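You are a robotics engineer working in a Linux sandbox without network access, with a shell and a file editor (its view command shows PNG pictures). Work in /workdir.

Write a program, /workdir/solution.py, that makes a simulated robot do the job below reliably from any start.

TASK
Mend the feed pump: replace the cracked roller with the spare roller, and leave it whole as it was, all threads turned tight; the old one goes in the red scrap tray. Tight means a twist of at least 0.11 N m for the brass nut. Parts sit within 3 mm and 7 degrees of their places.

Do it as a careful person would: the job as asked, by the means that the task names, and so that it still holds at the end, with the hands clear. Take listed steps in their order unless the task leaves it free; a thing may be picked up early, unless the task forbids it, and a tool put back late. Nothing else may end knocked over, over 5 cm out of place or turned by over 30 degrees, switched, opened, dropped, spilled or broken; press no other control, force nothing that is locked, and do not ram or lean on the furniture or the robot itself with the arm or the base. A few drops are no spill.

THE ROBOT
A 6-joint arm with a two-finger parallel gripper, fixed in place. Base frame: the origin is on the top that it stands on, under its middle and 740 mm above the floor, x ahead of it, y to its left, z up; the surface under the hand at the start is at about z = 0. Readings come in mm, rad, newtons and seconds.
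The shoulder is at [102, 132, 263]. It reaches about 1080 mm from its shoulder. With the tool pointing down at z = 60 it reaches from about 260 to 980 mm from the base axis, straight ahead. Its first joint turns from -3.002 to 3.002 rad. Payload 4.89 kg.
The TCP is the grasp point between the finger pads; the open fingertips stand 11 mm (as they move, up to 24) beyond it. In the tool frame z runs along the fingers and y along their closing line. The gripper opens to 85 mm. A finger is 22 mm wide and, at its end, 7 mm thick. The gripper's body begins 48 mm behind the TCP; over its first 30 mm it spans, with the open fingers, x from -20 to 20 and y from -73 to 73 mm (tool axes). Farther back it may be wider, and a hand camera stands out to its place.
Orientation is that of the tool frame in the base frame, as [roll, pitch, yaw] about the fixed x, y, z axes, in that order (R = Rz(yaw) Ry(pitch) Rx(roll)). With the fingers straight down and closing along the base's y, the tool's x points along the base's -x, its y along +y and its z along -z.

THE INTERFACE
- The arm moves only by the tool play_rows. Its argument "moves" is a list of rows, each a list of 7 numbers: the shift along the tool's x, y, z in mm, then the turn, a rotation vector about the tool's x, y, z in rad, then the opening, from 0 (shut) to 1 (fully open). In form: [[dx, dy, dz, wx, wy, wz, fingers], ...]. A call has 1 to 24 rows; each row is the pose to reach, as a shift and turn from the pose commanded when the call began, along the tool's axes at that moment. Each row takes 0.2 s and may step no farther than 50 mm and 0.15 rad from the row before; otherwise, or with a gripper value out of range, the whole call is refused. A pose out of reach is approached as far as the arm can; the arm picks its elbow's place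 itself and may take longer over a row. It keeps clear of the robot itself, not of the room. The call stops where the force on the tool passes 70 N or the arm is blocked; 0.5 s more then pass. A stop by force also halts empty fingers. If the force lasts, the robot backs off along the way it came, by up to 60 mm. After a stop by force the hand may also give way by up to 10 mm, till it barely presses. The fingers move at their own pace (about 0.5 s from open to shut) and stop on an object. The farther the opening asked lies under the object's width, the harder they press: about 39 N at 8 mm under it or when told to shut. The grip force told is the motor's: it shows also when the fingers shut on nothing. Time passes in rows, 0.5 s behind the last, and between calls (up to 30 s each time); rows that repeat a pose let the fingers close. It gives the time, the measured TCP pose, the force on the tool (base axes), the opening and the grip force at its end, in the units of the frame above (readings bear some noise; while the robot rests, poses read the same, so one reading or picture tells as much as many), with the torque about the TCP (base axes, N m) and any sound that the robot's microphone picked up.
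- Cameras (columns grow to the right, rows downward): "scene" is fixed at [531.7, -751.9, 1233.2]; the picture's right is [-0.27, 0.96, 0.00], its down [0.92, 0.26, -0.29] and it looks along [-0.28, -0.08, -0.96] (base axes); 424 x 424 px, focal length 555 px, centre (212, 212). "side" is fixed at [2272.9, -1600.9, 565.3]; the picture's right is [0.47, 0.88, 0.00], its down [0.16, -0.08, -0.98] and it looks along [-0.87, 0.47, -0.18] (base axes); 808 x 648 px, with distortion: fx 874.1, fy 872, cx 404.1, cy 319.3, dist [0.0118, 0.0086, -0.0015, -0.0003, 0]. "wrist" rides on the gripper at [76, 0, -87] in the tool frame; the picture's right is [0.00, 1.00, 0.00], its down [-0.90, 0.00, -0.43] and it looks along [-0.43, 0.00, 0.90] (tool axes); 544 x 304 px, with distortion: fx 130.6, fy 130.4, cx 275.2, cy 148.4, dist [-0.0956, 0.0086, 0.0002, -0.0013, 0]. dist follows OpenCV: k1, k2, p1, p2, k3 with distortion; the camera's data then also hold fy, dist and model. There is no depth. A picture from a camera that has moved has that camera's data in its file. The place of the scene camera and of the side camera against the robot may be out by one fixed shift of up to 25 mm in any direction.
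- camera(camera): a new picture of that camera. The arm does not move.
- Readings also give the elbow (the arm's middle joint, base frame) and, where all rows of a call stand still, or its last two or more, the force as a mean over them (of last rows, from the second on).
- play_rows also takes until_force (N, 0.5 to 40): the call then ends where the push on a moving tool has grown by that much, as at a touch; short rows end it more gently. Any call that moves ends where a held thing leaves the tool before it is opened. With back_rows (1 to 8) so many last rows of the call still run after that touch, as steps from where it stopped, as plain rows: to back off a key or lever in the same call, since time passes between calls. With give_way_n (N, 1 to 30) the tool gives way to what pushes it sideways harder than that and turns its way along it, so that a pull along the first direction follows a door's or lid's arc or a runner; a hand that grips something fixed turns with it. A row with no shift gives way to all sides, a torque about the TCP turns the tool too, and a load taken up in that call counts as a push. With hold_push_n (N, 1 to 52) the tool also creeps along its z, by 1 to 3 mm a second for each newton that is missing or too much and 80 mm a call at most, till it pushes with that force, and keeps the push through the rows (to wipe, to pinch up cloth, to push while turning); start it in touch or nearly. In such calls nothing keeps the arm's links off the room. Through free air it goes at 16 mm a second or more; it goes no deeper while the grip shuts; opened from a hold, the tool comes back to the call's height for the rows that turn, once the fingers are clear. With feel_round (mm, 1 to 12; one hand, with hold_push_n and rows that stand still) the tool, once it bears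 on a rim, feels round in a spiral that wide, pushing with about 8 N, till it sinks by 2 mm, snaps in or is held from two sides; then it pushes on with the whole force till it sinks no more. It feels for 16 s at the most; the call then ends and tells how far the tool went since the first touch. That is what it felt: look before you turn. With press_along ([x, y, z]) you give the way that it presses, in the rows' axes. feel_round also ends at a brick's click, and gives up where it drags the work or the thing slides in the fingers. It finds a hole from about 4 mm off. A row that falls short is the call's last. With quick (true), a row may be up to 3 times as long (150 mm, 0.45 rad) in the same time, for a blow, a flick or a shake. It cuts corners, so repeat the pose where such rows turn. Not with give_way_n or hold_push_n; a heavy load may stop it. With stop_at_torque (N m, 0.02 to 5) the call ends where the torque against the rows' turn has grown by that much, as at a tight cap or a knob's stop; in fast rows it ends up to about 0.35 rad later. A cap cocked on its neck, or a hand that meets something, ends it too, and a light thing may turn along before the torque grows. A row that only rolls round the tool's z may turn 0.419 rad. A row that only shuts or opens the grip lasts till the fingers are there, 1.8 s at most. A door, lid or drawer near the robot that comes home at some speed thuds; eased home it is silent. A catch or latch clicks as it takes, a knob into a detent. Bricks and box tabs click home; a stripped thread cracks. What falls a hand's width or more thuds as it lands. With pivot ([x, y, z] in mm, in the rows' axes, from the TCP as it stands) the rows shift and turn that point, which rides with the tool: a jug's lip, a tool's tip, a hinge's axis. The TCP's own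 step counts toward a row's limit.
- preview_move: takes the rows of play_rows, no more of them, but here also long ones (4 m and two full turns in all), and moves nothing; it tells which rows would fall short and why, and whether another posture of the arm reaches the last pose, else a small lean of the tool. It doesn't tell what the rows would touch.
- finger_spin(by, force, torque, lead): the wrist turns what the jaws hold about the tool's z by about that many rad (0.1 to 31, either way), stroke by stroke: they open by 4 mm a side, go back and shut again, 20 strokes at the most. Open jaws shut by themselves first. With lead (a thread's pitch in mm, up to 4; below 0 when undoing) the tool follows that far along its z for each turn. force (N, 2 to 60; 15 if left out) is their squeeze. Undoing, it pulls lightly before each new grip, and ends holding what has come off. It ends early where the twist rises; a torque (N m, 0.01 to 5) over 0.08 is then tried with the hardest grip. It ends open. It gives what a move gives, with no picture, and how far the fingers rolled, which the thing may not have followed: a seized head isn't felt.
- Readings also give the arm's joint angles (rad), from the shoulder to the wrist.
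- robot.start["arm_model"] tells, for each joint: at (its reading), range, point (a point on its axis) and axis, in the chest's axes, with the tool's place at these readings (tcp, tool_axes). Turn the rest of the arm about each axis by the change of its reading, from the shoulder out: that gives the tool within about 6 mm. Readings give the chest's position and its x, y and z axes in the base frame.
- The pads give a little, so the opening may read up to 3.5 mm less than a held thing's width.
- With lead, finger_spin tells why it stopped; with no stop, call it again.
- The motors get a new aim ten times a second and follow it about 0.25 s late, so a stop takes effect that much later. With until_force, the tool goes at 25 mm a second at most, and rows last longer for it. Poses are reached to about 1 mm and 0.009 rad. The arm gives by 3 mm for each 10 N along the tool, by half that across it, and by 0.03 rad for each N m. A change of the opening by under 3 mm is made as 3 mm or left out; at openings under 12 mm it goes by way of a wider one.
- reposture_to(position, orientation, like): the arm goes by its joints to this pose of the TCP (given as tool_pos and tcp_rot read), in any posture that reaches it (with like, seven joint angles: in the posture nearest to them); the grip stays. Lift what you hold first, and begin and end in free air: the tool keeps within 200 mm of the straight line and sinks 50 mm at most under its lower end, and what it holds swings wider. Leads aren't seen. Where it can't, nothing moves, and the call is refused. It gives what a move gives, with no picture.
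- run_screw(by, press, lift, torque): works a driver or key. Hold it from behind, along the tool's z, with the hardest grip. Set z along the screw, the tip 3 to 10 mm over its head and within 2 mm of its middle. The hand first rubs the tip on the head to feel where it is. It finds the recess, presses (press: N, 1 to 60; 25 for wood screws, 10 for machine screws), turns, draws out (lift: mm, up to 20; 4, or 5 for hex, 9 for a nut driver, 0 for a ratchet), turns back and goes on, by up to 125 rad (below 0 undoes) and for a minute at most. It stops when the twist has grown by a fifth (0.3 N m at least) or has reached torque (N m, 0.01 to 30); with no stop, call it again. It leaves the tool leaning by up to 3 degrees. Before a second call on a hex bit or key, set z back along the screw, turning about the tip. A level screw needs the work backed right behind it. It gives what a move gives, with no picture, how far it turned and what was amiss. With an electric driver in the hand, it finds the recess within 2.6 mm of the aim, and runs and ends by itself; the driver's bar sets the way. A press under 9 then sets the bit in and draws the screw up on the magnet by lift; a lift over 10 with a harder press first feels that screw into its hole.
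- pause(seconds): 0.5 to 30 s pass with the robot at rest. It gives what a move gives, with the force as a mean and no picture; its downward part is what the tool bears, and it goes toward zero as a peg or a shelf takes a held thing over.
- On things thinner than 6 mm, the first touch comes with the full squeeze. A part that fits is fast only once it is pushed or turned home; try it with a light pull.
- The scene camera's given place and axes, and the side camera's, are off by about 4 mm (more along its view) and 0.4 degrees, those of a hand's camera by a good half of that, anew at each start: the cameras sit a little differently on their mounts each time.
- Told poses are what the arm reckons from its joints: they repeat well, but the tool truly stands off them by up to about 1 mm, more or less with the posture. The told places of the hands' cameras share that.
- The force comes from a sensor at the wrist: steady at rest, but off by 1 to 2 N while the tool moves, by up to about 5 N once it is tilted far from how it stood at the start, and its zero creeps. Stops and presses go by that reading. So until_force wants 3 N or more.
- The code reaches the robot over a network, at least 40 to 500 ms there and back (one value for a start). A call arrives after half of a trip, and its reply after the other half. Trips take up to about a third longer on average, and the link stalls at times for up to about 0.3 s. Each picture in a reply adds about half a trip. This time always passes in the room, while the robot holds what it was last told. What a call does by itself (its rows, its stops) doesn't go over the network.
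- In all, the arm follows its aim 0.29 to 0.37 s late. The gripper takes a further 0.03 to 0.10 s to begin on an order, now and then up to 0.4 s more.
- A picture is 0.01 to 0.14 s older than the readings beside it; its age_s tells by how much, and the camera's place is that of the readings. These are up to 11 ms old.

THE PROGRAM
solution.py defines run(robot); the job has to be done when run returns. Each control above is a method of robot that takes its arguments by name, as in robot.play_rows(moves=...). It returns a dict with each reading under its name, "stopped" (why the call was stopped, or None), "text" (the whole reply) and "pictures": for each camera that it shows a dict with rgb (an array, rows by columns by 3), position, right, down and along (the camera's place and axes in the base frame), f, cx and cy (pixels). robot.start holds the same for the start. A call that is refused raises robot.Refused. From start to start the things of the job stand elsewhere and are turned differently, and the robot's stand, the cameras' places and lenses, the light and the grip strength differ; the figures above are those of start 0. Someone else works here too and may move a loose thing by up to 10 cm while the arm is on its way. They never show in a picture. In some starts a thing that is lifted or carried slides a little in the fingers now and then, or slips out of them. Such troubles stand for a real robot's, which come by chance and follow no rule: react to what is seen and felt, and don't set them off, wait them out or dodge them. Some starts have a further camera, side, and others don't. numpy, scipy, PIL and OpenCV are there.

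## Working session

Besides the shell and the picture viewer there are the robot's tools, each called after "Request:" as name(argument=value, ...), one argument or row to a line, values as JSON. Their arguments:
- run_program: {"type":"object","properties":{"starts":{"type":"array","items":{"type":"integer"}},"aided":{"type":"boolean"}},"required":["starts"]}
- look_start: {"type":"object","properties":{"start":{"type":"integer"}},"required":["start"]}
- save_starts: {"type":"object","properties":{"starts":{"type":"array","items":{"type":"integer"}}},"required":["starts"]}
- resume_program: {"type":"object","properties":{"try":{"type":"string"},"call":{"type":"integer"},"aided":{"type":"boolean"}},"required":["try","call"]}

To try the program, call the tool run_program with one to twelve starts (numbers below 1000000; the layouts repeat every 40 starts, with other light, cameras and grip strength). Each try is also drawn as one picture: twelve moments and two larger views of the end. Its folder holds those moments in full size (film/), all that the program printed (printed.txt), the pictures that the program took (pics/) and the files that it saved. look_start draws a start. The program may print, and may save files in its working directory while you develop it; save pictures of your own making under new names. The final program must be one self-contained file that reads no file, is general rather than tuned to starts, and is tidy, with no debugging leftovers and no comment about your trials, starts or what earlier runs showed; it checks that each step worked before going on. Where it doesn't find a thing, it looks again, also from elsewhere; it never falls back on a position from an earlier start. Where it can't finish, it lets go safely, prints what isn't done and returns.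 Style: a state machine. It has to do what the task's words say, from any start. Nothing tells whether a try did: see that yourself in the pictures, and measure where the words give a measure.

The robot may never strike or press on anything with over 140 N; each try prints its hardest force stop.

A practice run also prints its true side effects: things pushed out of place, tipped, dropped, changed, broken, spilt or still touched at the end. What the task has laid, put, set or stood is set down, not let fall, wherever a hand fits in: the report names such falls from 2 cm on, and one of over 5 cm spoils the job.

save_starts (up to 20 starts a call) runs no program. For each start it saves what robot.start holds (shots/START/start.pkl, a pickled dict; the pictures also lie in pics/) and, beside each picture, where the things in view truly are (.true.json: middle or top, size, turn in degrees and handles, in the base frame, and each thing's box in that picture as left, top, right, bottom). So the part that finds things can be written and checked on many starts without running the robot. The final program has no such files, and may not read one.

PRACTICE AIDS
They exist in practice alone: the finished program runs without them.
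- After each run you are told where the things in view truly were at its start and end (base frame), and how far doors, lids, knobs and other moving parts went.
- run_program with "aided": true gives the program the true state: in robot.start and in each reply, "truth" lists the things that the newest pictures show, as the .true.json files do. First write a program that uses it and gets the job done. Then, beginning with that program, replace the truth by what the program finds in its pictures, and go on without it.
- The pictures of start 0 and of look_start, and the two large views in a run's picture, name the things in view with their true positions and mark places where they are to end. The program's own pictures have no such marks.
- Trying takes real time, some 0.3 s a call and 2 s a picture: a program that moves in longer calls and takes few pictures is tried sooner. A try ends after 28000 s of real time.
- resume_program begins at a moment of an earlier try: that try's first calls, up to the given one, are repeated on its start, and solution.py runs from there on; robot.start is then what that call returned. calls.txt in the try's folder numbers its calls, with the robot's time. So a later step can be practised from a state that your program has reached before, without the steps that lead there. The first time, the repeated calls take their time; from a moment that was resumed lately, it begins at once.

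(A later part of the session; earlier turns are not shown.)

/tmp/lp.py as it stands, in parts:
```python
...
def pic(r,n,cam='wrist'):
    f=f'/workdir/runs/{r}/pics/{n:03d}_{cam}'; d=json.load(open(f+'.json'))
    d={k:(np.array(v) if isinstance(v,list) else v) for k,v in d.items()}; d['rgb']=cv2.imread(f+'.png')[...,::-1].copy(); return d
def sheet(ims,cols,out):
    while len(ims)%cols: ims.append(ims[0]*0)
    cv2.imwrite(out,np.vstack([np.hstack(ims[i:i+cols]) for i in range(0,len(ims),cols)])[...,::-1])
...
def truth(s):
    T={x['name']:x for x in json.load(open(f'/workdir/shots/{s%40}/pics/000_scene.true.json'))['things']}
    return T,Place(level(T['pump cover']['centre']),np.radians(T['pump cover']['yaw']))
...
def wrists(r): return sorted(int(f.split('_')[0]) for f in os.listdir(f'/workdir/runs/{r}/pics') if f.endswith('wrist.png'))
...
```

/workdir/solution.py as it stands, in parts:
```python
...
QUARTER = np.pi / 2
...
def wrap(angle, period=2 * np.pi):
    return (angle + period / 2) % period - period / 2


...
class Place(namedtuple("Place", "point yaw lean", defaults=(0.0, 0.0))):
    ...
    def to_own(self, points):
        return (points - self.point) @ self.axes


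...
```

View /workdir/runs/049_start7010/film.png

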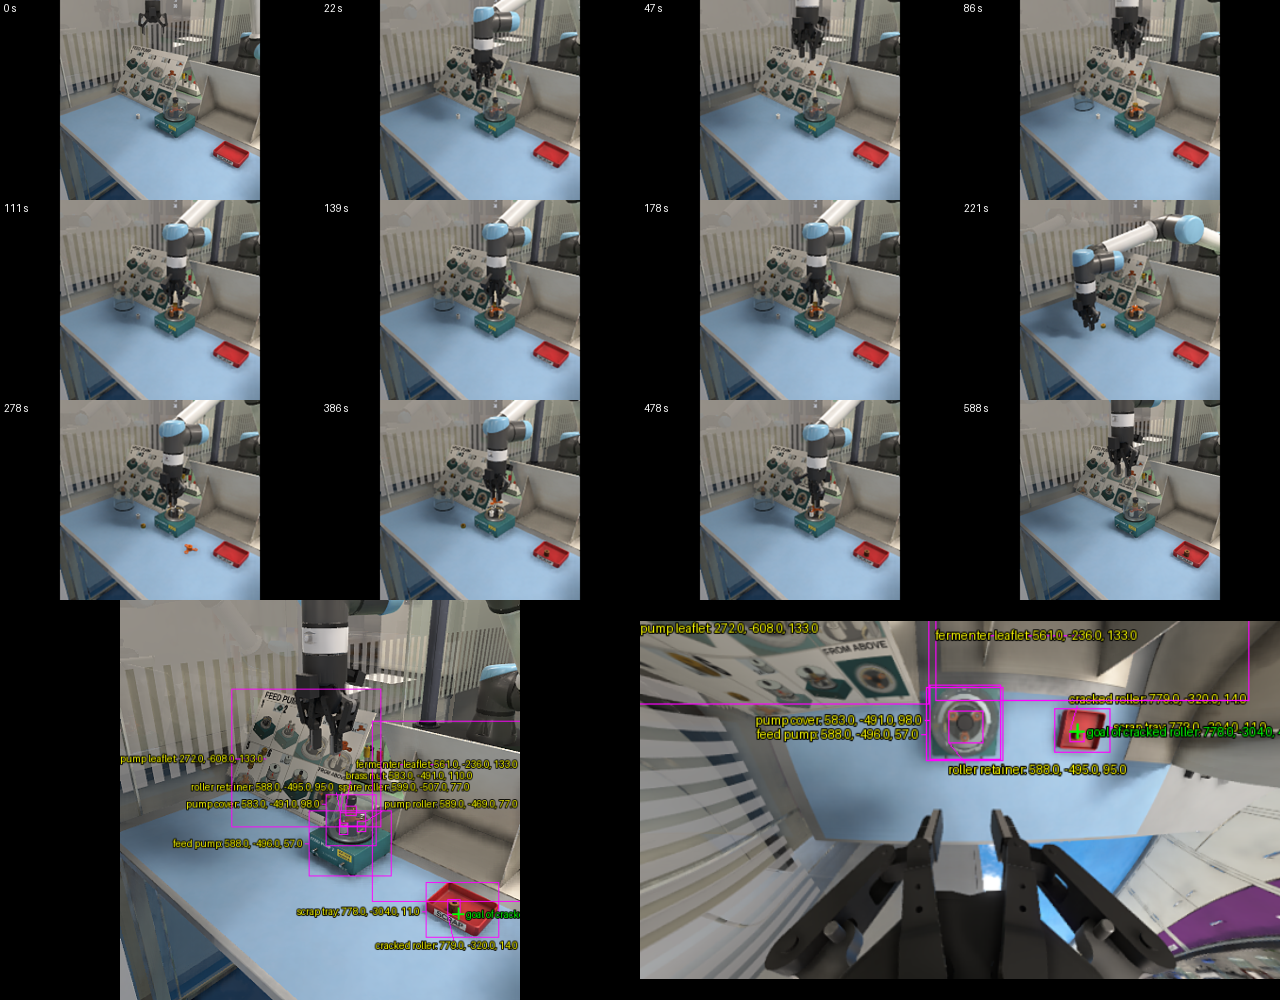

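View /workdir/runs/049_start7034/film.png

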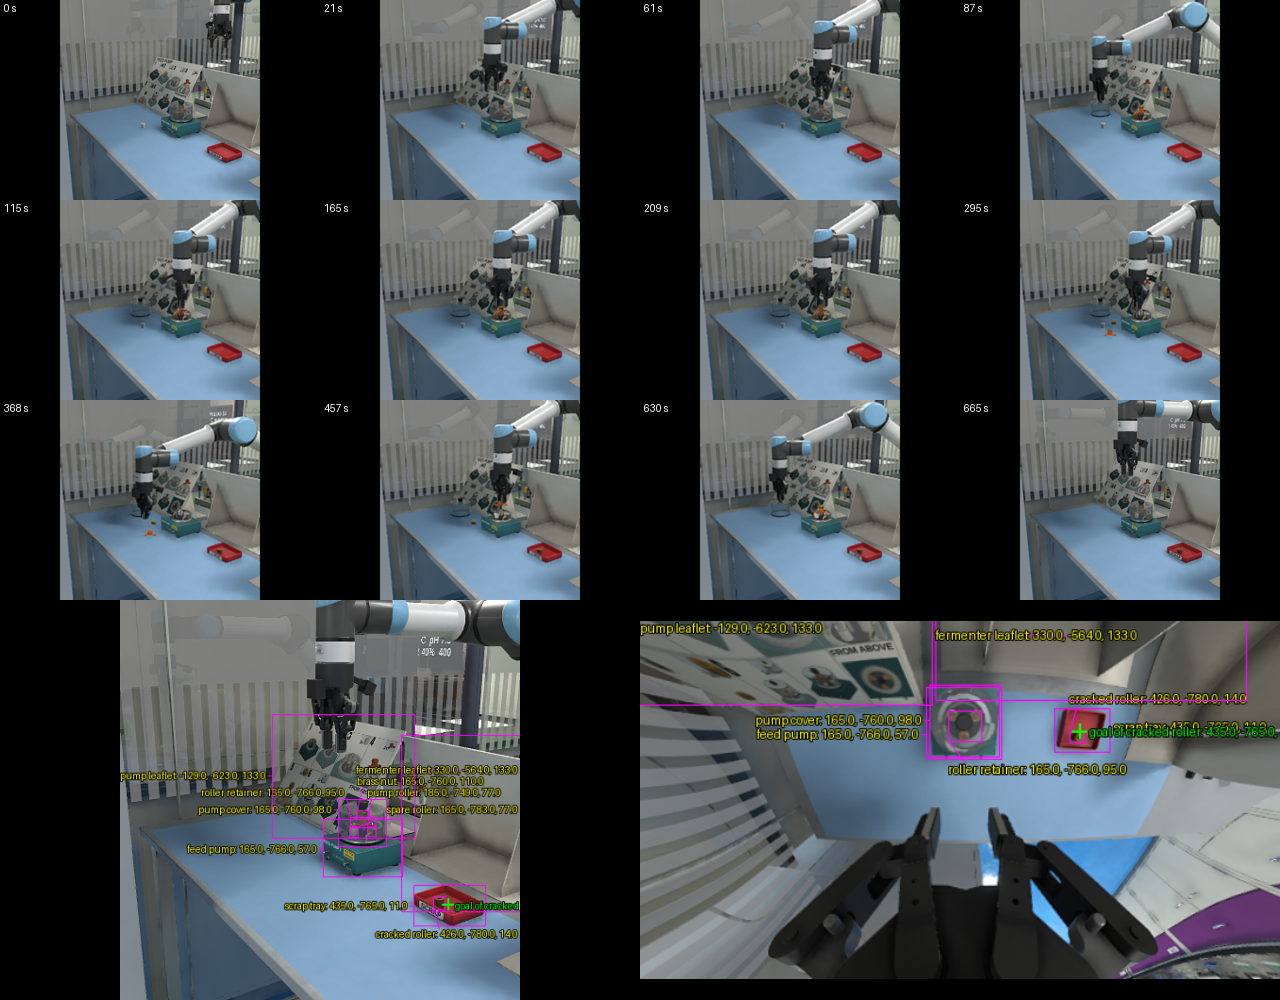

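View /workdir/runs/049_start7015/film.png

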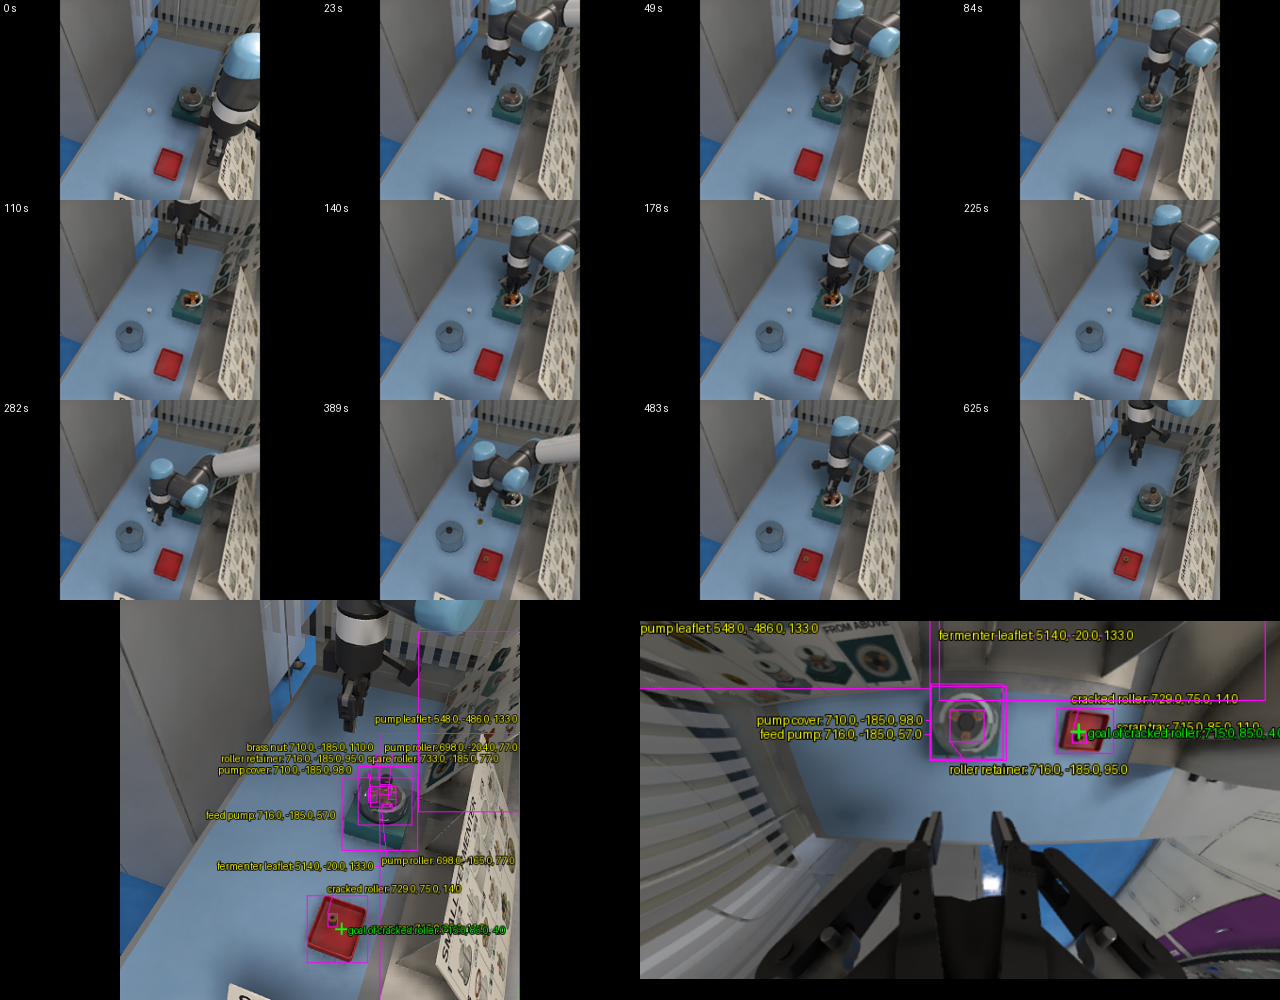

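```bash
cd /workdir; cat > /tmp/t10.py <<'EOF'
exec(open('/tmp/lp.py').read())
r='049_start7010'; T,F=truth(7010)
W=wrists(r)
ims=[]
for n in W:
    p=pic(r,n); o=F.to_own(p['position']); yaw=np.arctan2(p['right'][1],p['right'][0])+QUARTER
    if o[0]<-220 or n>=W[-5]:
        print(n,o.round(),round(np.degrees(wrap(yaw-F.yaw-QUARTER)),1),(p['along']@F.axes))
        if o[0]<-220: ims.append(p['rgb'])
sheet(ims[:4],2,'/tmp/v.png')
EOF
python3 /tmp/t10.py; grep -n "def fit_pump" -A32 solution.py; grep -n "def match_loose" -A32 solution.py
```

```text
0 [-362.  227.  441.] 45.0 [ 0.3  -0.31 -0.9 ]
62 [-318.  -36.  209.] -0.1 [-0.   -0.43 -0.9 ]
325 [  2.   1. 239.] -0.0 [-0.   -0.43 -0.9 ]
327 [  1.   1. 241.] -0.0 [-0.   -0.43 -0.9 ]
329 [-318.  -35.  209.] -0.0 [-0.   -0.43 -0.9 ]
332 [-317.   42.  216.] -0.0 [-0.   -0.43 -0.9 ]
356 [  0.   1. 299.] 0.1 [ 0.01 -0.43 -0.9 ]
413:def fit_pump(view, guess):
414-    """The place of the pump's teal top near a guess, or None."""
415-    sizes, trials = [tuple(2 * (BODY_HALF + rim).astype(int) + 1) for rim in (0, 8)], []
416-    for yaw in guess.yaw + np.arange(-0.7, 0.7, 0.015):
417-        points = grid(guess._replace(yaw=yaw), BODY_HALF + 30, BODY_TOP, 1)
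418-        teal = view.colour_at("teal", points)
419-        inside, with_rim = (cv2.boxFilter(teal, -1, size, normalize=False, borderType=cv2.BORDER_CONSTANT)
420-                            for size in sizes)
421-        score = (2 * inside - with_rim) / np.prod(sizes[0])
422-        trials.append((score.max(), Place(level(points.reshape(-1, 3)[score.argmax()]), yaw)))
423-    score, place = max(trials, key=lambda trial: trial[0])
424-    return place if score > 0.12 else None
425-
426-
427-def spot_tray(view, near, reach):
428-    points = grid(Place(near), (reach, reach), (TRAY_TOP + TRAY_FLOOR) / 2, 2)
429-    for _, point in peaks(blobs(view, "red", points, 24, 52), points, 41, 0.25):
430-        return level(point)
431-    raise Trouble("the scrap tray is not to be seen")
432-
433-
434-def solve_mount(sightings, height):
435-    """The wrist camera's mount from pictures of one point of known height: (picture, pixel, point)."""
436-    def misses(values):
437-        mount, point = values[:6], values[6:]
438-        seen = [(Camera(picture, mount).project(point) - pixel) / 0.25 for picture, pixel, _ in sightings]
439-        return np.concatenate([*seen, mount[:3] / 3.0, mount[3:] / 0.006, [(point[2] - height) / 0.6]])
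440-
441-    start = np.append(NO_CORRECTION, np.mean([point for _, _, point in sightings], axis=0))
442-    result = least_squares(misses, start, loss="soft_l1", x_scale="jac")
443-    return result.x[:6], 0.25 * np.median(abs(result.fun[:2 * len(sightings)]))
444-
445-
352:def match_loose(view, part, point, floor, reach):
353-    """Fit a part that bears on a floor, turned in any way, upright or as it may have fallen.
354-    On the pump the cover can only stand, and its knob must be blacker than the rotor below it.
355-    Much else on the bench is pale, so the spare has to show clearly, in shadow by its outline."""
356-    def fit(lean):
357-        z = floor + part.rest(lean)
358-        guess = Place(view.eye + (point - view.eye) * (z - view.eye[2]) / (point[2] - view.eye[2]), 0.0, lean)
359-        return match(view, part, guess, reach, np.pi if lean % np.pi else part.symmetry / 2)
360-
361-    def merit(seen):
362-        """The cover's knob looks much the same however it leans, so the shell decides."""
363-        if part is COVER:
364-            return seen.score * shell_support(view, seen.place)
365-        return seen.sure, seen.score * (0.9 if seen.place.lean else 1.0)
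366-
367-    perched = part is COVER and floor >= BODY_TOP
368-    seen = max(map(fit, (0.0,) if perched else (0.0, *part.leans)), key=merit)
369-    faint = seen.score < 0.23 and seen.edge < (0.38 if seen.place.lean else 0.25)
370-    return seen._replace(colour=0.0) if perched and seen.colour < 0.95 or part is SPARE and faint else seen
371-
372-
373-def grid(frame, half, z, step):
374-    """Points of a level plane round a place, as the rows and columns of a map."""
375-    x, y = np.meshgrid(*(np.arange(-size, size + step / 2, step) for size in half))
376-    return Place(level(frame.point, z), frame.yaw).to_base(np.dstack([x, y, 0 * x]))
377-
378-
379-def mean_within(image, radius):
380-    size = 2 * int(round(radius)) + 1
381-    disc = cv2.getStructuringElement(cv2.MORPH_ELLIPSE, (size, size)).astype(np.float32)
382-    return cv2.filter2D(image, -1, disc / disc.sum())
383-
384-
```

View /tmp/v.png

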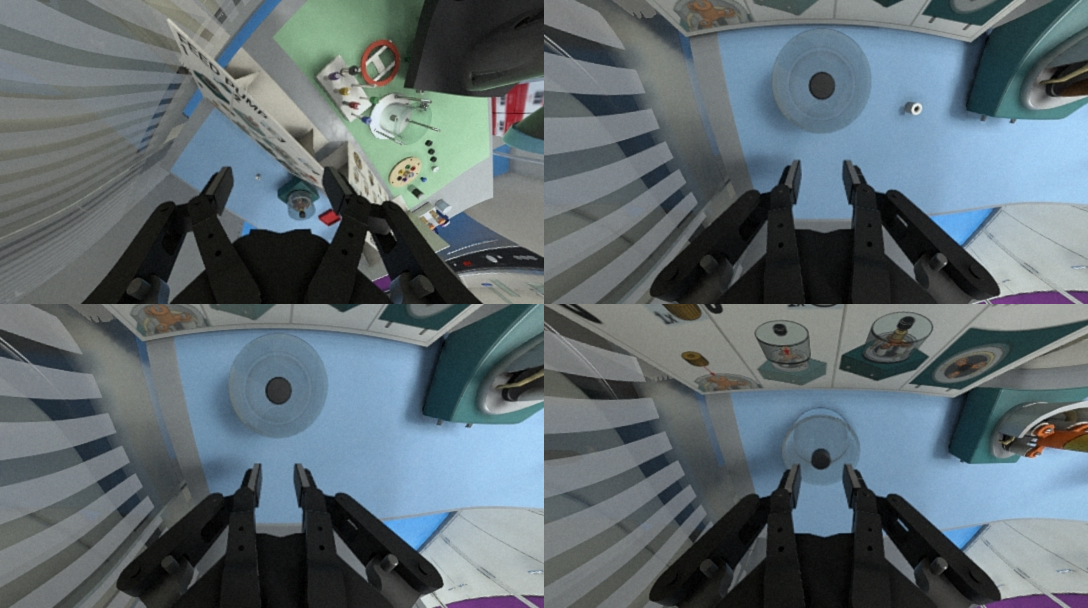

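Request:
run_program(
  starts=[7040,7041,7043,7057,7062,7065,7071,7072,7073,7075,7076,7077],
)

```text
start 7040: the program ran to its end; ended at 636 s after 322 calls; force stops 0; side effects: none; picture: runs/050_start7040/film.png
truly, at the start (base frame, mm): spare roller middle [64.0, -834.0, 10.0], turned -148.0 degrees; pump roller middle [235.0, -749.0, 77.0], turned 0.0 degrees; pump roller middle [195.0, -749.0, 77.0], turned 0.0 degrees; roller retainer middle [215.0, -766.0, 95.0], turned 0.0 degrees; brass nut middle [215.0, -760.0, 110.0], turned 0.0 degrees; pump cover middle [215.0, -760.0, 98.0], turned 0.0 degrees; cracked roller middle [215.0, -783.0, 77.0], turned 0.0 degrees; red scrap tray inside top [485.0, -765.0, 4.0], turned 0.0 degrees; pump leaflet middle [-70.0, -555.0, 133.0], turned 2.0 degrees; feed pump middle [215.0, -766.0, 57.0], turned 0.0 degrees
truly, at the end (base frame, mm): spare roller middle [215.0, -782.0, 77.0], turned -148.0 degrees; pump roller middle [235.0, -748.0, 77.0], turned 0.0 degrees; pump roller middle [196.0, -748.0, 77.0], turned 0.0 degrees; roller retainer middle [216.0, -766.0, 95.0], turned 0.0 degrees; brass nut middle [113.0, -775.0, 11.0], turned 157.0 degrees; pump cover middle [-86.0, -793.0, 43.0], turned 0.0 degrees; cracked roller middle [476.0, -783.0, 14.0], turned 0.0 degrees; red scrap tray inside top [485.0, -765.0, 4.0], turned 0.0 degrees; feed pump middle [215.0, -766.0, 57.0], turned 0.0 degrees; pump leaflet middle [-70.0, -555.0, 133.0], turned 2.0 degrees; fermenter leaflet middle [380.0, -564.0, 133.0], turned 180.0 degrees; scrap tray middle [485.0, -765.0, 11.0], turned 0.0 degrees; harvest tube middle [53.0, -366.0, 63.0], turned -180.0 degrees; probe holder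 middle [5.0, -390.0, 18.0], turned -180.0 degrees
Could not screw the brass nut on tight: the arm stopped on its way (stopped in row 3: the held thing left the tool; the commanded pose is now the measured one)
Could not screw the brass nut on tight: the arm stopped on its way (stopped in row 2: the held thing left the tool; the commanded pose is now the measured one)
Could not screw the brass nut on tight: the arm stopped on its way (stopped in row 11: the held thing left the tool; the commanded pose is now the measured one)
Could not screw the brass nut on tight: the arm stopped on its way (stopped in row 5: the held thing left the tool; the commanded pose is now the measured one)
Could not screw the brass nut on tight: the arm stopped on its way (stopped in row 2: the held thing left the tool; the commanded pose is now the measured one)
Not done: screw the brass nut on tight; press the cover home; take the hand clear

start 7041: the program ran to its end; ended at 546 s after 277 calls; force stops 0; side effects: none; picture: runs/050_start7041/film.png
truly, at the start (base frame, mm): spare roller middle [555.0, -598.0, 10.0], turned 36.0 degrees; pump roller middle [660.0, -399.0, 77.0], turned 45.0 degrees; pump roller middle [632.0, -427.0, 77.0], turned 45.0 degrees; roller retainer middle [658.0, -425.0, 95.0], turned 45.0 degrees; brass nut middle [654.0, -421.0, 110.0], turned 45.0 degrees; pump cover middle [654.0, -421.0, 98.0], turned 45.0 degrees; cracked roller middle [670.0, -437.0, 77.0], turned 45.0 degrees; red scrap tray inside top [849.0, -233.0, 4.0], turned 45.0 degrees; feed pump middle [658.0, -425.0, 57.0], turned 45.0 degrees; pump leaflet middle [342.0, -527.0, 133.0], turned 42.0 degrees; air sparger middle [312.0, -275.0, 71.0],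 turned -135.0 degrees; acidity probe middle [278.0, -308.0, 61.0], turned -135.0 degrees; fermenter leaflet middle [632.0, -165.0, 133.0], turned -135.0 degrees; harvest tube middle [261.0, -257.0, 63.0], turned -135.0 degrees; oxygen probe middle [244.0, -342.0, 61.0], turned -135.0 degrees; stirrer shaft middle [227.0, -291.0, 72.0], turned -135.0 degrees
truly, at the end (base frame, mm): spare roller middle [671.0, -436.0, 77.0], turned 32.0 degrees; pump roller middle [660.0, -398.0, 77.0], turned 45.0 degrees; pump roller middle [632.0, -426.0, 77.0], turned 45.0 degrees; roller retainer middle [658.0, -424.0, 95.0], turned 45.0 degrees; brass nut middle [654.0, -420.0, 110.0], turned 128.0 degrees; pump cover middle [654.0, -420.0, 98.0], turned 47.0 degrees; cracked roller middle [850.0, -250.0, 14.0], turned 29.0 degrees; red scrap tray inside top [849.0, -233.0, 4.0], turned 45.0 degrees; feed pump middle [658.0, -425.0, 57.0], turned 45.0 degrees; fermenter leaflet middle [632.0, -165.0, 133.0], turned -135.0 degrees; scrap tray middle [849.0, -233.0, 11.0], turned 45.0 degrees; pump leaflet middle [342.0, -527.0, 133.0], turned 42.0 degrees
The pump is mended.

start 7043: the program ran to its end; ended at 533 s after 276 calls; force stops 0; side effects: none; picture: runs/050_start7043/film.png
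truly, at the start (base frame, mm): spare roller middle [805.0, -43.0, 10.0], turned 43.0 degrees; pump roller middle [748.0, 185.0, 77.0], turned 90.0 degrees; pump roller middle [748.0, 145.0, 77.0], turned 90.0 degrees; roller retainer middle [766.0, 165.0, 95.0], turned 90.0 degrees; brass nut middle [760.0, 165.0, 110.0], turned 90.0 degrees; pump cover middle [760.0, 165.0, 98.0], turned 90.0 degrees; cracked roller middle [783.0, 165.0, 77.0], turned 90.0 degrees; red scrap tray inside top [765.0, 435.0, 4.0], turned 90.0 degrees; head plate middle [345.0, 465.0, 16.0], turned -90.0 degrees; fermenter leaflet middle [564.0, 330.0, 133.0], turned -90.0 degrees; thumb nut middle [200.0, 397.0, 8.0], turned -90.0 degrees; fermenter vessel middle [300.0, 155.0, 68.0], turned -90.0 degrees; impeller middle [172.0, 215.0, 9.0], turned -90.0 degrees; spacer sleeve middle [165.0, 150.0, 10.0], turned -90.0 degrees; air sparger middle [415.0, 26.0, 71.0], turned -90.0 degrees; harvest tube middle [366.0, 3.0, 63.0], turned -90.0 degrees
truly, at the end (base frame, mm): spare roller middle [783.0, 166.0, 77.0], turned 14.0 degrees; pump roller middle [749.0, 185.0, 77.0], turned 90.0 degrees; pump roller middle [748.0, 146.0, 77.0], turned 90.0 degrees; roller retainer middle [766.0, 166.0, 95.0], turned 90.0 degrees; brass nut middle [760.0, 166.0, 110.0], turned 178.0 degrees; pump cover middle [760.0, 166.0, 98.0], turned 91.0 degrees; cracked roller middle [777.0, 425.0, 14.0], turned 87.0 degrees; red scrap tray inside top [765.0, 435.0, 4.0], turned 90.0 degrees; feed pump middle [766.0, 166.0, 57.0], turned 90.0 degrees; fermenter leaflet middle [564.0, 330.0, 133.0], turned -90.0 degrees; scrap tray middle [765.0, 435.0, 11.0], turned 90.0 degrees; pump leaflet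 middle [559.0, -126.0, 133.0], turned 87.0 degrees
The pump is mended.

start 7057: the program ran to its end; ended at 644 s after 286 calls; force stops 0; side effects: none; picture: runs/050_start7057/film.png
truly, at the start (base frame, mm): spare roller middle [223.0, -761.0, 10.0], turned -35.0 degrees; pump roller middle [135.0, -749.0, 77.0], turned 0.0 degrees; pump roller middle [95.0, -749.0, 77.0], turned 0.0 degrees; roller retainer middle [115.0, -766.0, 95.0], turned 0.0 degrees; brass nut middle [115.0, -760.0, 110.0], turned 0.0 degrees; pump cover middle [115.0, -760.0, 98.0], turned 0.0 degrees; cracked roller middle [115.0, -783.0, 77.0], turned 0.0 degrees; red scrap tray inside top [385.0, -765.0, 4.0], turned 0.0 degrees; pump leaflet middle [-168.0, -576.0, 133.0], turned 1.0 degrees
truly, at the end (base frame, mm): spare roller middle [115.0, -783.0, 77.0], turned -79.0 degrees; pump roller middle [135.0, -748.0, 77.0], turned 0.0 degrees; pump roller middle [95.0, -748.0, 77.0], turned 0.0 degrees; roller retainer middle [115.0, -766.0, 95.0], turned 0.0 degrees; brass nut middle [115.0, -760.0, 110.0], turned 92.0 degrees; pump cover middle [115.0, -760.0, 98.0], turned 3.0 degrees; cracked roller middle [375.0, -779.0, 14.0], turned -1.0 degrees; red scrap tray inside top [385.0, -765.0, 4.0], turned 0.0 degrees; feed pump middle [115.0, -766.0, 57.0], turned 0.0 degrees; fermenter leaflet middle [280.0, -564.0, 133.0], turned 180.0 degrees; scrap tray middle [385.0, -765.0, 11.0], turned 0.0 degrees; pump leaflet middle [-168.0, -576.0, 133.0], turned 1.0 degrees
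The pump is mended.

start 7062: the program ran to its end; ended at 527 s after 281 calls; force stops 0; side effects: none; picture: runs/050_start7062/film.png
truly, at the start (base frame, mm): spare roller middle [338.0, -760.0, 10.0], turned 176.0 degrees; pump roller middle [185.0, -749.0, 77.0], turned 0.0 degrees; pump roller middle [145.0, -749.0, 77.0], turned 0.0 degrees; roller retainer middle [165.0, -766.0, 95.0], turned 0.0 degrees; brass nut middle [165.0, -760.0, 110.0], turned 0.0 degrees; pump cover middle [165.0, -760.0, 98.0], turned 0.0 degrees; cracked roller middle [165.0, -783.0, 77.0], turned 0.0 degrees; red scrap tray inside top [435.0, -765.0, 4.0], turned 0.0 degrees; fermenter leaflet middle [330.0, -564.0, 133.0], turned 180.0 degrees; air sparger middle [26.0, -415.0, 71.0], turned 180.0 degrees; harvest tube middle [3.0, -366.0, 63.0], turned -180.0 degrees; fermenter vessel middle [155.0, -300.0, 68.0], turned 180.0 degrees; acidity probe middle [-21.0, -414.0, 61.0], turned 180.0 degrees; stirrer shaft middle [-45.0, -366.0, 72.0], turned -180.0 degrees; head plate middle [465.0, -345.0, 16.0], turned 180.0 degrees; oxygen probe middle [-69.0, -414.0, 61.0], turned 180.0 degrees
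truly, at the end (base frame, mm): spare roller middle [165.0, -783.0, 77.0], turned 176.0 degrees; pump roller middle [185.0, -749.0, 77.0], turned 0.0 degrees; pump roller middle [145.0, -748.0, 77.0], turned 0.0 degrees; roller retainer middle [165.0, -766.0, 95.0], turned 0.0 degrees; brass nut middle [165.0, -760.0, 110.0], turned 88.0 degrees; pump cover middle [165.0, -760.0, 98.0], turned 0.0 degrees; cracked roller middle [424.0, -781.0, 14.0], turned 0.0 degrees; red scrap tray inside top [435.0, -765.0, 4.0], turned 0.0 degrees; feed pump middle [165.0, -766.0, 57.0], turned 0.0 degrees; fermenter leaflet middle [330.0, -564.0, 133.0], turned 180.0 degrees; scrap tray middle [435.0, -765.0, 11.0], turned 0.0 degrees; pump leaflet middle [-130.0, -604.0, 133.0], turned 2.0 degrees
The pump is mended.

start 7065: the program ran to its end; ended at 530 s after 281 calls; force stops 0; side effects: none; picture: runs/050_start7065/film.png
truly, at the start (base frame, mm): spare roller middle [66.0, -804.0, 10.0], turned 179.0 degrees; pump roller middle [185.0, -749.0, 77.0], turned 0.0 degrees; pump roller middle [145.0, -749.0, 77.0], turned 0.0 degrees; roller retainer middle [165.0, -766.0, 95.0], turned 0.0 degrees; brass nut middle [165.0, -760.0, 110.0], turned 0.0 degrees; pump cover middle [165.0, -760.0, 98.0], turned 0.0 degrees; cracked roller middle [165.0, -783.0, 77.0], turned 0.0 degrees; red scrap tray inside top [435.0, -765.0, 4.0], turned 0.0 degrees; pump leaflet middle [-128.0, -564.0, 133.0], turned 1.0 degrees
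truly, at the end (base frame, mm): spare roller middle [165.0, -783.0, 77.0], turned 104.0 degrees; pump roller middle [185.0, -748.0, 77.0], turned 0.0 degrees; pump roller middle [146.0, -748.0, 77.0], turned 0.0 degrees; roller retainer middle [166.0, -766.0, 95.0], turned 0.0 degrees; brass nut middle [165.0, -760.0, 110.0], turned 79.0 degrees; pump cover middle [165.0, -760.0, 98.0], turned 0.0 degrees; cracked roller middle [423.0, -779.0, 14.0], turned -1.0 degrees; red scrap tray inside top [435.0, -765.0, 4.0], turned 0.0 degrees; feed pump middle [165.0, -766.0, 57.0], turned 0.0 degrees; fermenter leaflet middle [330.0, -564.0, 133.0], turned 180.0 degrees; scrap tray middle [435.0, -765.0, 11.0], turned 0.0 degrees; pump leaflet middle [-128.0, -564.0, 133.0], turned 1.0 degrees
The pump is mended.

start 7071: the program ran to its end; ended at 576 s after 306 calls; force stops 0; side effects: none; picture: runs/050_start7071/film.png
truly, at the start (base frame, mm): spare roller middle [565.0, -645.0, 10.0], turned -131.0 degrees; pump roller middle [589.0, -469.0, 77.0], turned 45.0 degrees; pump roller middle [561.0, -497.0, 77.0], turned 45.0 degrees; roller retainer middle [587.0, -496.0, 95.0], turned 45.0 degrees; brass nut middle [583.0, -491.0, 110.0], turned 45.0 degrees; pump cover middle [583.0, -491.0, 98.0], turned 45.0 degrees; cracked roller middle [600.0, -508.0, 77.0], turned 45.0 degrees; red scrap tray inside top [778.0, -304.0, 4.0], turned 45.0 degrees; air sparger middle [241.0, -346.0, 71.0], turned -135.0 degrees; pump leaflet middle [249.0, -560.0, 133.0], turned 43.0 degrees; feed pump middle [588.0, -496.0, 57.0], turned 45.0 degrees; fermenter leaflet middle [561.0, -236.0, 133.0], turned -135.0 degrees; acidity probe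 middle [207.0, -378.0, 61.0], turned -135.0 degrees; harvest tube middle [190.0, -327.0, 63.0], turned -135.0 degrees; oxygen probe middle [173.0, -412.0, 61.0], turned -135.0 degrees; stirrer shaft middle [156.0, -361.0, 72.0], turned -135.0 degrees
truly, at the end (base frame, mm): spare roller middle [600.0, -507.0, 77.0], turned -131.0 degrees; pump roller middle [590.0, -469.0, 77.0], turned 46.0 degrees; pump roller middle [562.0, -497.0, 77.0], turned 45.0 degrees; roller retainer middle [588.0, -495.0, 95.0], turned 44.0 degrees; brass nut middle [584.0, -491.0, 110.0], turned 122.0 degrees; pump cover middle [584.0, -491.0, 98.0], turned 47.0 degrees; cracked roller middle [779.0, -320.0, 14.0], turned 42.0 degrees; red scrap tray inside top [778.0, -304.0, 4.0], turned 45.0 degrees; feed pump middle [588.0, -495.0, 57.0], turned 45.0 degrees; fermenter leaflet middle [561.0, -236.0, 133.0], turned -135.0 degrees; scrap tray middle [778.0, -304.0, 11.0], turned 45.0 degrees; pump leaflet middle [249.0, -560.0, 133.0], turned 43.0 degrees
Could not press the cover home: the arm stopped on its way (stopped in row 5: the held thing left the tool; the commanded pose is now the measured one)
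The pump is mended.

start 7072: the program ran to its end; ended at 551 s after 281 calls; force stops 0; side effects: none; picture: runs/050_start7072/film.png
truly, at the start (base frame, mm): spare roller middle [504.0, -609.0, 10.0], turned -168.0 degrees; pump roller middle [625.0, -434.0, 77.0], turned 45.0 degrees; pump roller middle [597.0, -462.0, 77.0], turned 45.0 degrees; roller retainer middle [623.0, -460.0, 95.0], turned 45.0 degrees; brass nut middle [619.0, -456.0, 110.0], turned 45.0 degrees; pump cover middle [619.0, -456.0, 98.0], turned 45.0 degrees; cracked roller middle [635.0, -472.0, 77.0], turned 45.0 degrees; red scrap tray inside top [813.0, -269.0, 4.0], turned 45.0 degrees; fermenter leaflet middle [597.0, -201.0, 133.0], turned -135.0 degrees; head plate middle [537.0, 49.0, 16.0], turned -135.0 degrees; thumb nut middle [387.0, 104.0, 8.0], turned -135.0 degrees; fermenter vessel middle [286.0, -138.0, 68.0], turned -135.0 degrees; rotor leaflet middle [895.0, 19.0, 133.0], turned 135.0 degrees; air sparger middle [277.0, -311.0, 71.0], turned -135.0 degrees; impeller middle [238.0, -5.0, 9.0], turned -135.0 degrees; scrap tray middle [813.0, -269.0, 11.0], turned 45.0 degrees
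truly, at the end (base frame, mm): spare roller middle [635.0, -473.0, 77.0], turned -168.0 degrees; pump roller middle [624.0, -434.0, 77.0], turned 45.0 degrees; pump roller middle [596.0, -462.0, 77.0], turned 47.0 degrees; roller retainer middle [622.0, -461.0, 95.0], turned 44.0 degrees; brass nut middle [619.0, -456.0, 110.0], turned 118.0 degrees; pump cover middle [619.0, -456.0, 98.0], turned 43.0 degrees; cracked roller middle [815.0, -286.0, 14.0], turned 47.0 degrees; red scrap tray inside top [813.0, -269.0, 4.0], turned 45.0 degrees; feed pump middle [623.0, -460.0, 57.0], turned 45.0 degrees; fermenter leaflet middle [597.0, -201.0, 133.0], turned -135.0 degrees; scrap tray middle [813.0, -269.0, 11.0], turned 45.0 degrees; pump leaflet middle [288.0, -551.0, 133.0], turned 48.0 degrees
The pump is mended.

start 7073: the program ran to its end; ended at 580 s after 310 calls; force stops 0; side effects: none; picture: runs/050_start7073/film.png
truly, at the start (base frame, mm): spare roller middle [313.0, -692.0, 10.0], turned 46.0 degrees; pump roller middle [185.0, -749.0, 77.0], turned 0.0 degrees; pump roller middle [145.0, -749.0, 77.0], turned 0.0 degrees; roller retainer middle [165.0, -766.0, 95.0], turned 0.0 degrees; brass nut middle [165.0, -760.0, 110.0], turned 0.0 degrees; pump cover middle [165.0, -760.0, 98.0], turned 0.0 degrees; cracked roller middle [165.0, -783.0, 77.0], turned 0.0 degrees; red scrap tray inside top [435.0, -765.0, 4.0], turned 0.0 degrees; fermenter leaflet middle [330.0, -564.0, 133.0], turned 180.0 degrees; head plate middle [465.0, -345.0, 16.0], turned 180.0 degrees; thumb nut middle [397.0, -200.0, 8.0], turned 180.0 degrees; rotor leaflet middle [696.0, -620.0, 133.0], turned 90.0 degrees; fermenter vessel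 middle [155.0, -300.0, 68.0], turned -180.0 degrees
truly, at the end (base frame, mm): spare roller middle [166.0, -783.0, 77.0], turned 121.0 degrees; pump roller middle [185.0, -749.0, 77.0], turned 0.0 degrees; pump roller middle [146.0, -748.0, 77.0], turned 1.0 degrees; roller retainer middle [166.0, -766.0, 95.0], turned 0.0 degrees; brass nut middle [165.0, -760.0, 110.0], turned 80.0 degrees; pump cover middle [165.0, -760.0, 98.0], turned 2.0 degrees; cracked roller middle [425.0, -781.0, 14.0], turned -1.0 degrees; red scrap tray inside top [435.0, -765.0, 4.0], turned 0.0 degrees; feed pump middle [165.0, -766.0, 57.0], turned 0.0 degrees; fermenter leaflet middle [330.0, -564.0, 133.0], turned 180.0 degrees; scrap tray middle [435.0, -765.0, 11.0], turned 0.0 degrees; pump leaflet middle [-109.0, -568.0, 133.0], turned -1.0 degrees
The pump is mended.

start 7075: the program ran to its end; ended at 569 s after 284 calls; force stops 0; side effects: none; picture: runs/050_start7075/film.png
truly, at the start (base frame, mm): spare roller middle [614.0, -412.0, 10.0], turned 82.0 degrees; pump roller middle [731.0, -328.0, 77.0], turned 45.0 degrees; pump roller middle [703.0, -356.0, 77.0], turned 45.0 degrees; roller retainer middle [729.0, -354.0, 95.0], turned 45.0 degrees; brass nut middle [725.0, -350.0, 110.0], turned 45.0 degrees; pump cover middle [725.0, -350.0, 98.0], turned 45.0 degrees; cracked roller middle [741.0, -366.0, 77.0], turned 45.0 degrees; red scrap tray inside top [919.0, -163.0, 4.0], turned 45.0 degrees; air sparger middle [383.0, -204.0, 71.0], turned -135.0 degrees; pump leaflet middle [396.0, -411.0, 133.0], turned 45.0 degrees; acidity probe middle [349.0, -237.0, 61.0], turned -135.0 degrees; harvest tube middle [332.0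, -186.0, 63.0], turned -135.0 degrees; oxygen probe middle [315.0, -271.0, 61.0], turned -135.0 degrees; temperature probe middle [281.0, -305.0, 61.0], turned -135.0 degrees; stirrer shaft middle [298.0, -220.0, 72.0], turned -135.0 degrees; exhaust condenser middle [264.0, -254.0, 54.0], turned -135.0 degrees
truly, at the end (base frame, mm): spare roller middle [740.0, -367.0, 77.0], turned 112.0 degrees; pump roller middle [730.0, -328.0, 77.0], turned 45.0 degrees; pump roller middle [702.0, -356.0, 77.0], turned 44.0 degrees; roller retainer middle [729.0, -355.0, 95.0], turned 45.0 degrees; brass nut middle [725.0, -350.0, 110.0], turned 128.0 degrees; pump cover middle [725.0, -350.0, 98.0], turned 45.0 degrees; cracked roller middle [924.0, -184.0, 14.0], turned 46.0 degrees; red scrap tray inside top [919.0, -163.0, 4.0], turned 45.0 degrees; feed pump middle [729.0, -354.0, 57.0], turned 45.0 degrees; fermenter leaflet middle [703.0, -95.0, 133.0], turned -135.0 degrees; scrap tray middle [919.0, -163.0, 11.0], turned 45.0 degrees; pump leaflet middle [396.0, -411.0, 133.0], turned 45.0 degrees
The pump is mended.

start 7076: the program ran to its end; ended at 553 s after 297 calls; force stops 0; side effects: none; picture: runs/050_start7076/film.png
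truly, at the start (base frame, mm): spare roller middle [297.0, -744.0, 10.0], turned -163.0 degrees; pump roller middle [185.0, -749.0, 77.0], turned 0.0 degrees; pump roller middle [145.0, -749.0, 77.0], turned 0.0 degrees; roller retainer middle [165.0, -766.0, 95.0], turned 0.0 degrees; brass nut middle [165.0, -760.0, 110.0], turned 0.0 degrees; pump cover middle [165.0, -760.0, 98.0], turned 0.0 degrees; cracked roller middle [165.0, -783.0, 77.0], turned 0.0 degrees; red scrap tray inside top [435.0, -765.0, 4.0], turned 0.0 degrees; air sparger middle [26.0, -415.0, 71.0], turned 180.0 degrees; acidity probe middle [-21.0, -414.0, 61.0], turned 180.0 degrees; harvest tube middle [3.0, -366.0, 63.0], turned -180.0 degrees; oxygen probe middle [-69.0, -414.0, 61.0], turned 180.0 degrees; pump leaflet middle [-127.0, -601.0, 133.0], turned 1.0 degrees; stirrer shaft middle [-45.0, -366.0, 72.0], turned -180.0 degrees; temperature probe middle [-117.0, -414.0, 61.0], turned 180.0 degrees; exhaust condenser middle [-93.0, -366.0, 54.0], turned -180.0 degrees
truly, at the end (base frame, mm): spare roller middle [165.0, -783.0, 77.0], turned -163.0 degrees; pump roller middle [185.0, -749.0, 77.0], turned 0.0 degrees; pump roller middle [146.0, -748.0, 77.0], turned 0.0 degrees; roller retainer middle [165.0, -766.0, 95.0], turned 0.0 degrees; brass nut middle [165.0, -760.0, 110.0], turned 78.0 degrees; pump cover middle [165.0, -760.0, 98.0], turned 6.0 degrees; cracked roller middle [424.0, -781.0, 14.0], turned -13.0 degrees; red scrap tray inside top [435.0, -765.0, 4.0], turned 0.0 degrees; feed pump middle [165.0, -766.0, 57.0], turned 0.0 degrees; fermenter leaflet middle [330.0, -564.0, 133.0], turned 180.0 degrees; scrap tray middle [435.0, -765.0, 11.0],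 turned 0.0 degrees; pump leaflet middle [-127.0, -601.0, 133.0], turned 1.0 degrees
Could not take the cover off: the arm stopped on its way (stopped in row 4: the held thing left the tool; the commanded pose is now the measured one)
Could not unscrew the brass nut: the brass nut was lost (stopped in row 8: the held thing left the tool; the commanded pose is now the measured one)
The pump is mended.

start 7077: the program ran to its end; ended at 656 s after 287 calls; force stops 0; side effects: none; picture: runs/050_start7077/film.png
truly, at the start (base frame, mm): spare roller middle [838.0, -2.0, 10.0], turned 33.0 degrees; pump roller middle [749.0, 185.0, 77.0], turned 90.0 degrees; pump roller middle [749.0, 145.0, 77.0], turned 90.0 degrees; roller retainer middle [766.0, 165.0, 95.0], turned 90.0 degrees; brass nut middle [760.0, 165.0, 110.0], turned 90.0 degrees; pump cover middle [760.0, 165.0, 98.0], turned 90.0 degrees; cracked roller middle [783.0, 165.0, 77.0], turned 90.0 degrees; red scrap tray inside top [765.0, 435.0, 4.0], turned 90.0 degrees; pump leaflet middle [569.0, -116.0, 133.0], turned 93.0 degrees; temperature probe middle [414.0, -117.0, 61.0], turned -90.0 degrees; oxygen probe middle [414.0, -69.0, 61.0], turned -90.0 degrees; exhaust condenser middle [366.0, -93.0, 54.0], turned -90.0 degrees; stirrer shaft middle [366.0, -45.0, 72.0], turned -90.0 degrees; acidity probe middle [414.0, -21.0, 61.0], turned -90.0 degrees; air sparger middle [415.0, 26.0, 71.0], turned -90.0 degrees; harvest tube middle [366.0, 3.0, 63.0], turned -90.0 degrees
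truly, at the end (base frame, mm): spare roller middle [783.0, 165.0, 77.0], turned 33.0 degrees; pump roller middle [748.0, 185.0, 77.0], turned 90.0 degrees; pump roller middle [748.0, 145.0, 77.0], turned 90.0 degrees; roller retainer middle [766.0, 165.0, 95.0], turned 90.0 degrees; brass nut middle [760.0, 165.0, 110.0], turned 175.0 degrees; pump cover middle [760.0, 165.0, 98.0], turned 89.0 degrees; cracked roller middle [776.0, 426.0, 14.0], turned 90.0 degrees; red scrap tray inside top [765.0, 435.0, 4.0], turned 90.0 degrees; feed pump middle [766.0, 165.0, 57.0], turned 90.0 degrees; fermenter leaflet middle [564.0, 330.0, 133.0], turned -90.0 degrees; scrap tray middle [765.0, 435.0, 11.0], turned 90.0 degrees; pump leaflet middle [569.0, -116.0, 133.0], turned 93.0 degrees
The pump is mended.
```

```bash
cd /workdir; sed -n '205,330p' runs/050_start7040/calls.txt | awk '{printf "%s %s %s | ", $1,$2,substr($4,1,3)} NR%10==0{print ""}'; echo; cat > /tmp/t40.py <<'EOF'
exec(open('/tmp/lp.py').read())
r='050_start7040'; T,F=truth(7040)
W=wrists(r); ims=[]
for n in W:
    if n<225: continue
    p=pic(r,n); o=F.to_own(p['position']); yaw=np.arctan2(p['right'][1],p['right'][0])+QUARTER
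    print(n,o.round(),round(wrap(yaw-F.yaw-QUARTER),2),(p['along']@F.axes)[2].round(2),end=' || ')
EOF
python3 /tmp/t40.py
```

```text
205 415.0 cam | 206 416.6 pla | 207 417.0 cam | 208 419.3 pla | 209 419.7 cam | 210 421.6 pla | 211 422.9 pla | 212 423.3 cam | 213 425.9 pla | 214 428.2 pla | 
215 430.7 pla | 216 432.5 pla | 217 434.1 pla | 218 435.6 pla | 219 437.1 pla | 220 438.9 pla | 221 441.2 pla | 222 441.6 cam | 223 444.6 pla | 224 445.1 cam | 
225 447.5 pla | 226 447.9 cam | 227 451.0 pla | 228 451.4 cam | 229 453.9 pla | 230 454.3 cam | 231 456.5 pla | 232 457.0 cam | 233 458.9 pla | 234 460.4 pla | 
235 462.7 pla | 236 465.9 pla | 237 467.5 pla | 238 469.4 pla | 239 471.1 pla | 240 472.7 pla | 241 475.5 pla | 242 476.0 cam | 243 479.1 pla | 244 479.5 cam | 
245 481.8 pla | 246 482.3 cam | 247 486.6 pla | 248 486.9 cam | 249 491.4 pla | 250 491.9 cam | 251 494.0 pla | 252 497.9 pla | 253 498.4 cam | 254 500.3 pla | 
255 504.2 pla | 256 504.6 cam | 257 507.2 pla | 258 509.4 pla | 259 511.1 pla | 260 512.8 pla | 261 516.2 pla | 262 517.9 pla | 263 519.6 pla | 264 523.1 pla | 
265 523.5 cam | 266 526.7 pla | 267 527.1 cam | 268 529.5 pla | 269 529.9 cam | 270 533.0 pla | 271 533.4 cam | 272 536.0 pla | 273 536.5 cam | 274 538.9 pla | 
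275 539.3 cam | 276 541.2 pla | 277 542.9 pla | 278 547.2 pla | 279 549.5 pla | 280 552.6 pla | 281 554.3 pla | 282 555.8 pla | 283 561.8 pla | 284 564.9 pla | 
285 566.2 pla | 286 571.5 pla | 287 573.2 pla | 288 575.3 pla | 289 580.1 pla | 290 580.5 cam | 291 582.4 pla | 292 583.9 pla | 293 584.4 cam | 294 586.9 pla | 
295 589.4 pla | 296 591.1 pla | 297 592.9 pla | 298 594.9 pla | 299 596.6 pla | 300 598.4 pla | 301 600.5 pla | 302 601.0 cam | 303 604.1 pla | 304 604.6 cam | 
305 607.0 pla | 306 607.4 cam | 307 610.4 pla | 308 610.8 cam | 309 613.3 pla | 310 613.8 cam | 311 616.1 pla | 312 616.6 cam | 313 618.5 pla | 314 621.4 pla | 
315 621.9 cam | 316 624.4 pla | 317 627.0 pla | 318 628.7 pla | 319 630.4 pla | 320 632.1 pla | 321 633.8 pla | 322 635.3 pla | 
227 [-160.  -56.  150.] -0.01 -0.9 || 236 [  3.  76. 250.] -0.01 -0.9 || 245 [  1.   1. 224.] -0.0 -0.9 || 247 [  1.   0. 225.] -0.0 -0.9 || 249 [-81. -39. 137.] -0.0 -0.9 || 253 [-80. -39. 143.] -0.0 -0.9 || 263 [ -1.  22. 425.] -0.0 -0.9 || 265 [ -1.   3. 239.] -0.0 -0.9 || 268 [  0.  22. 425.] -0.0 -0.9 || 270 [-83. -66. 172.] -0.0 -0.9 || 272 [ -1.   4. 225.] -0.0 -0.9 || 274 [-81. -62. 136.] -0.0 -0.9 || 285 [ -0.  22. 425.] -0.0 -0.9 || 287 [  1.   2. 239.] -0.0 -0.9 || 289 [ -1.  22. 425.] -0.0 -0.9 || 291 [ -93. -118.  172.] 1.59 -0.9 || 293 [  0.   2. 225.] -0.0 -0.9 || 297 [ -92. -119.  136.] 1.59 -0.9 || 300 [-93. -68. 128.] -0.0 -0.8 || 309 [ -0.  22. 425.] -0.0 -0.9 || 312 [ -0.   3. 239.] -0.0 -0.9 || 314 [ -0.  22. 425.] -0.0 -0.9 || 316 [-153.  -65.  172.] -0.0 -0.9 || 318 [ -1.   3. 225.] -0.0 -0.9 || 320 [-153.  -66.  136.] -0.0 -0.9 || 336 [-140.  -53.  137.] -0.01 -0.9 || 339 [-143.   22.  143.] -0.01 -0.9 || 349 [ -0.  23. 425.] -0.0 -0.9 || 351 [ -0.   3. 239.] -0.0 -0.9 || 353 [ -0.  22. 424.]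 -0.0 -0.9 || 355 [-109.  -35.  172.] -0.0 -0.9 || 357 [ -0.   3. 224.] -0.0 -0.9 || 359 [-109.  -35.  136.] -0.0 -0.9 || 363 [-175.    4.  143.] 1.04 -0.9 || 
```

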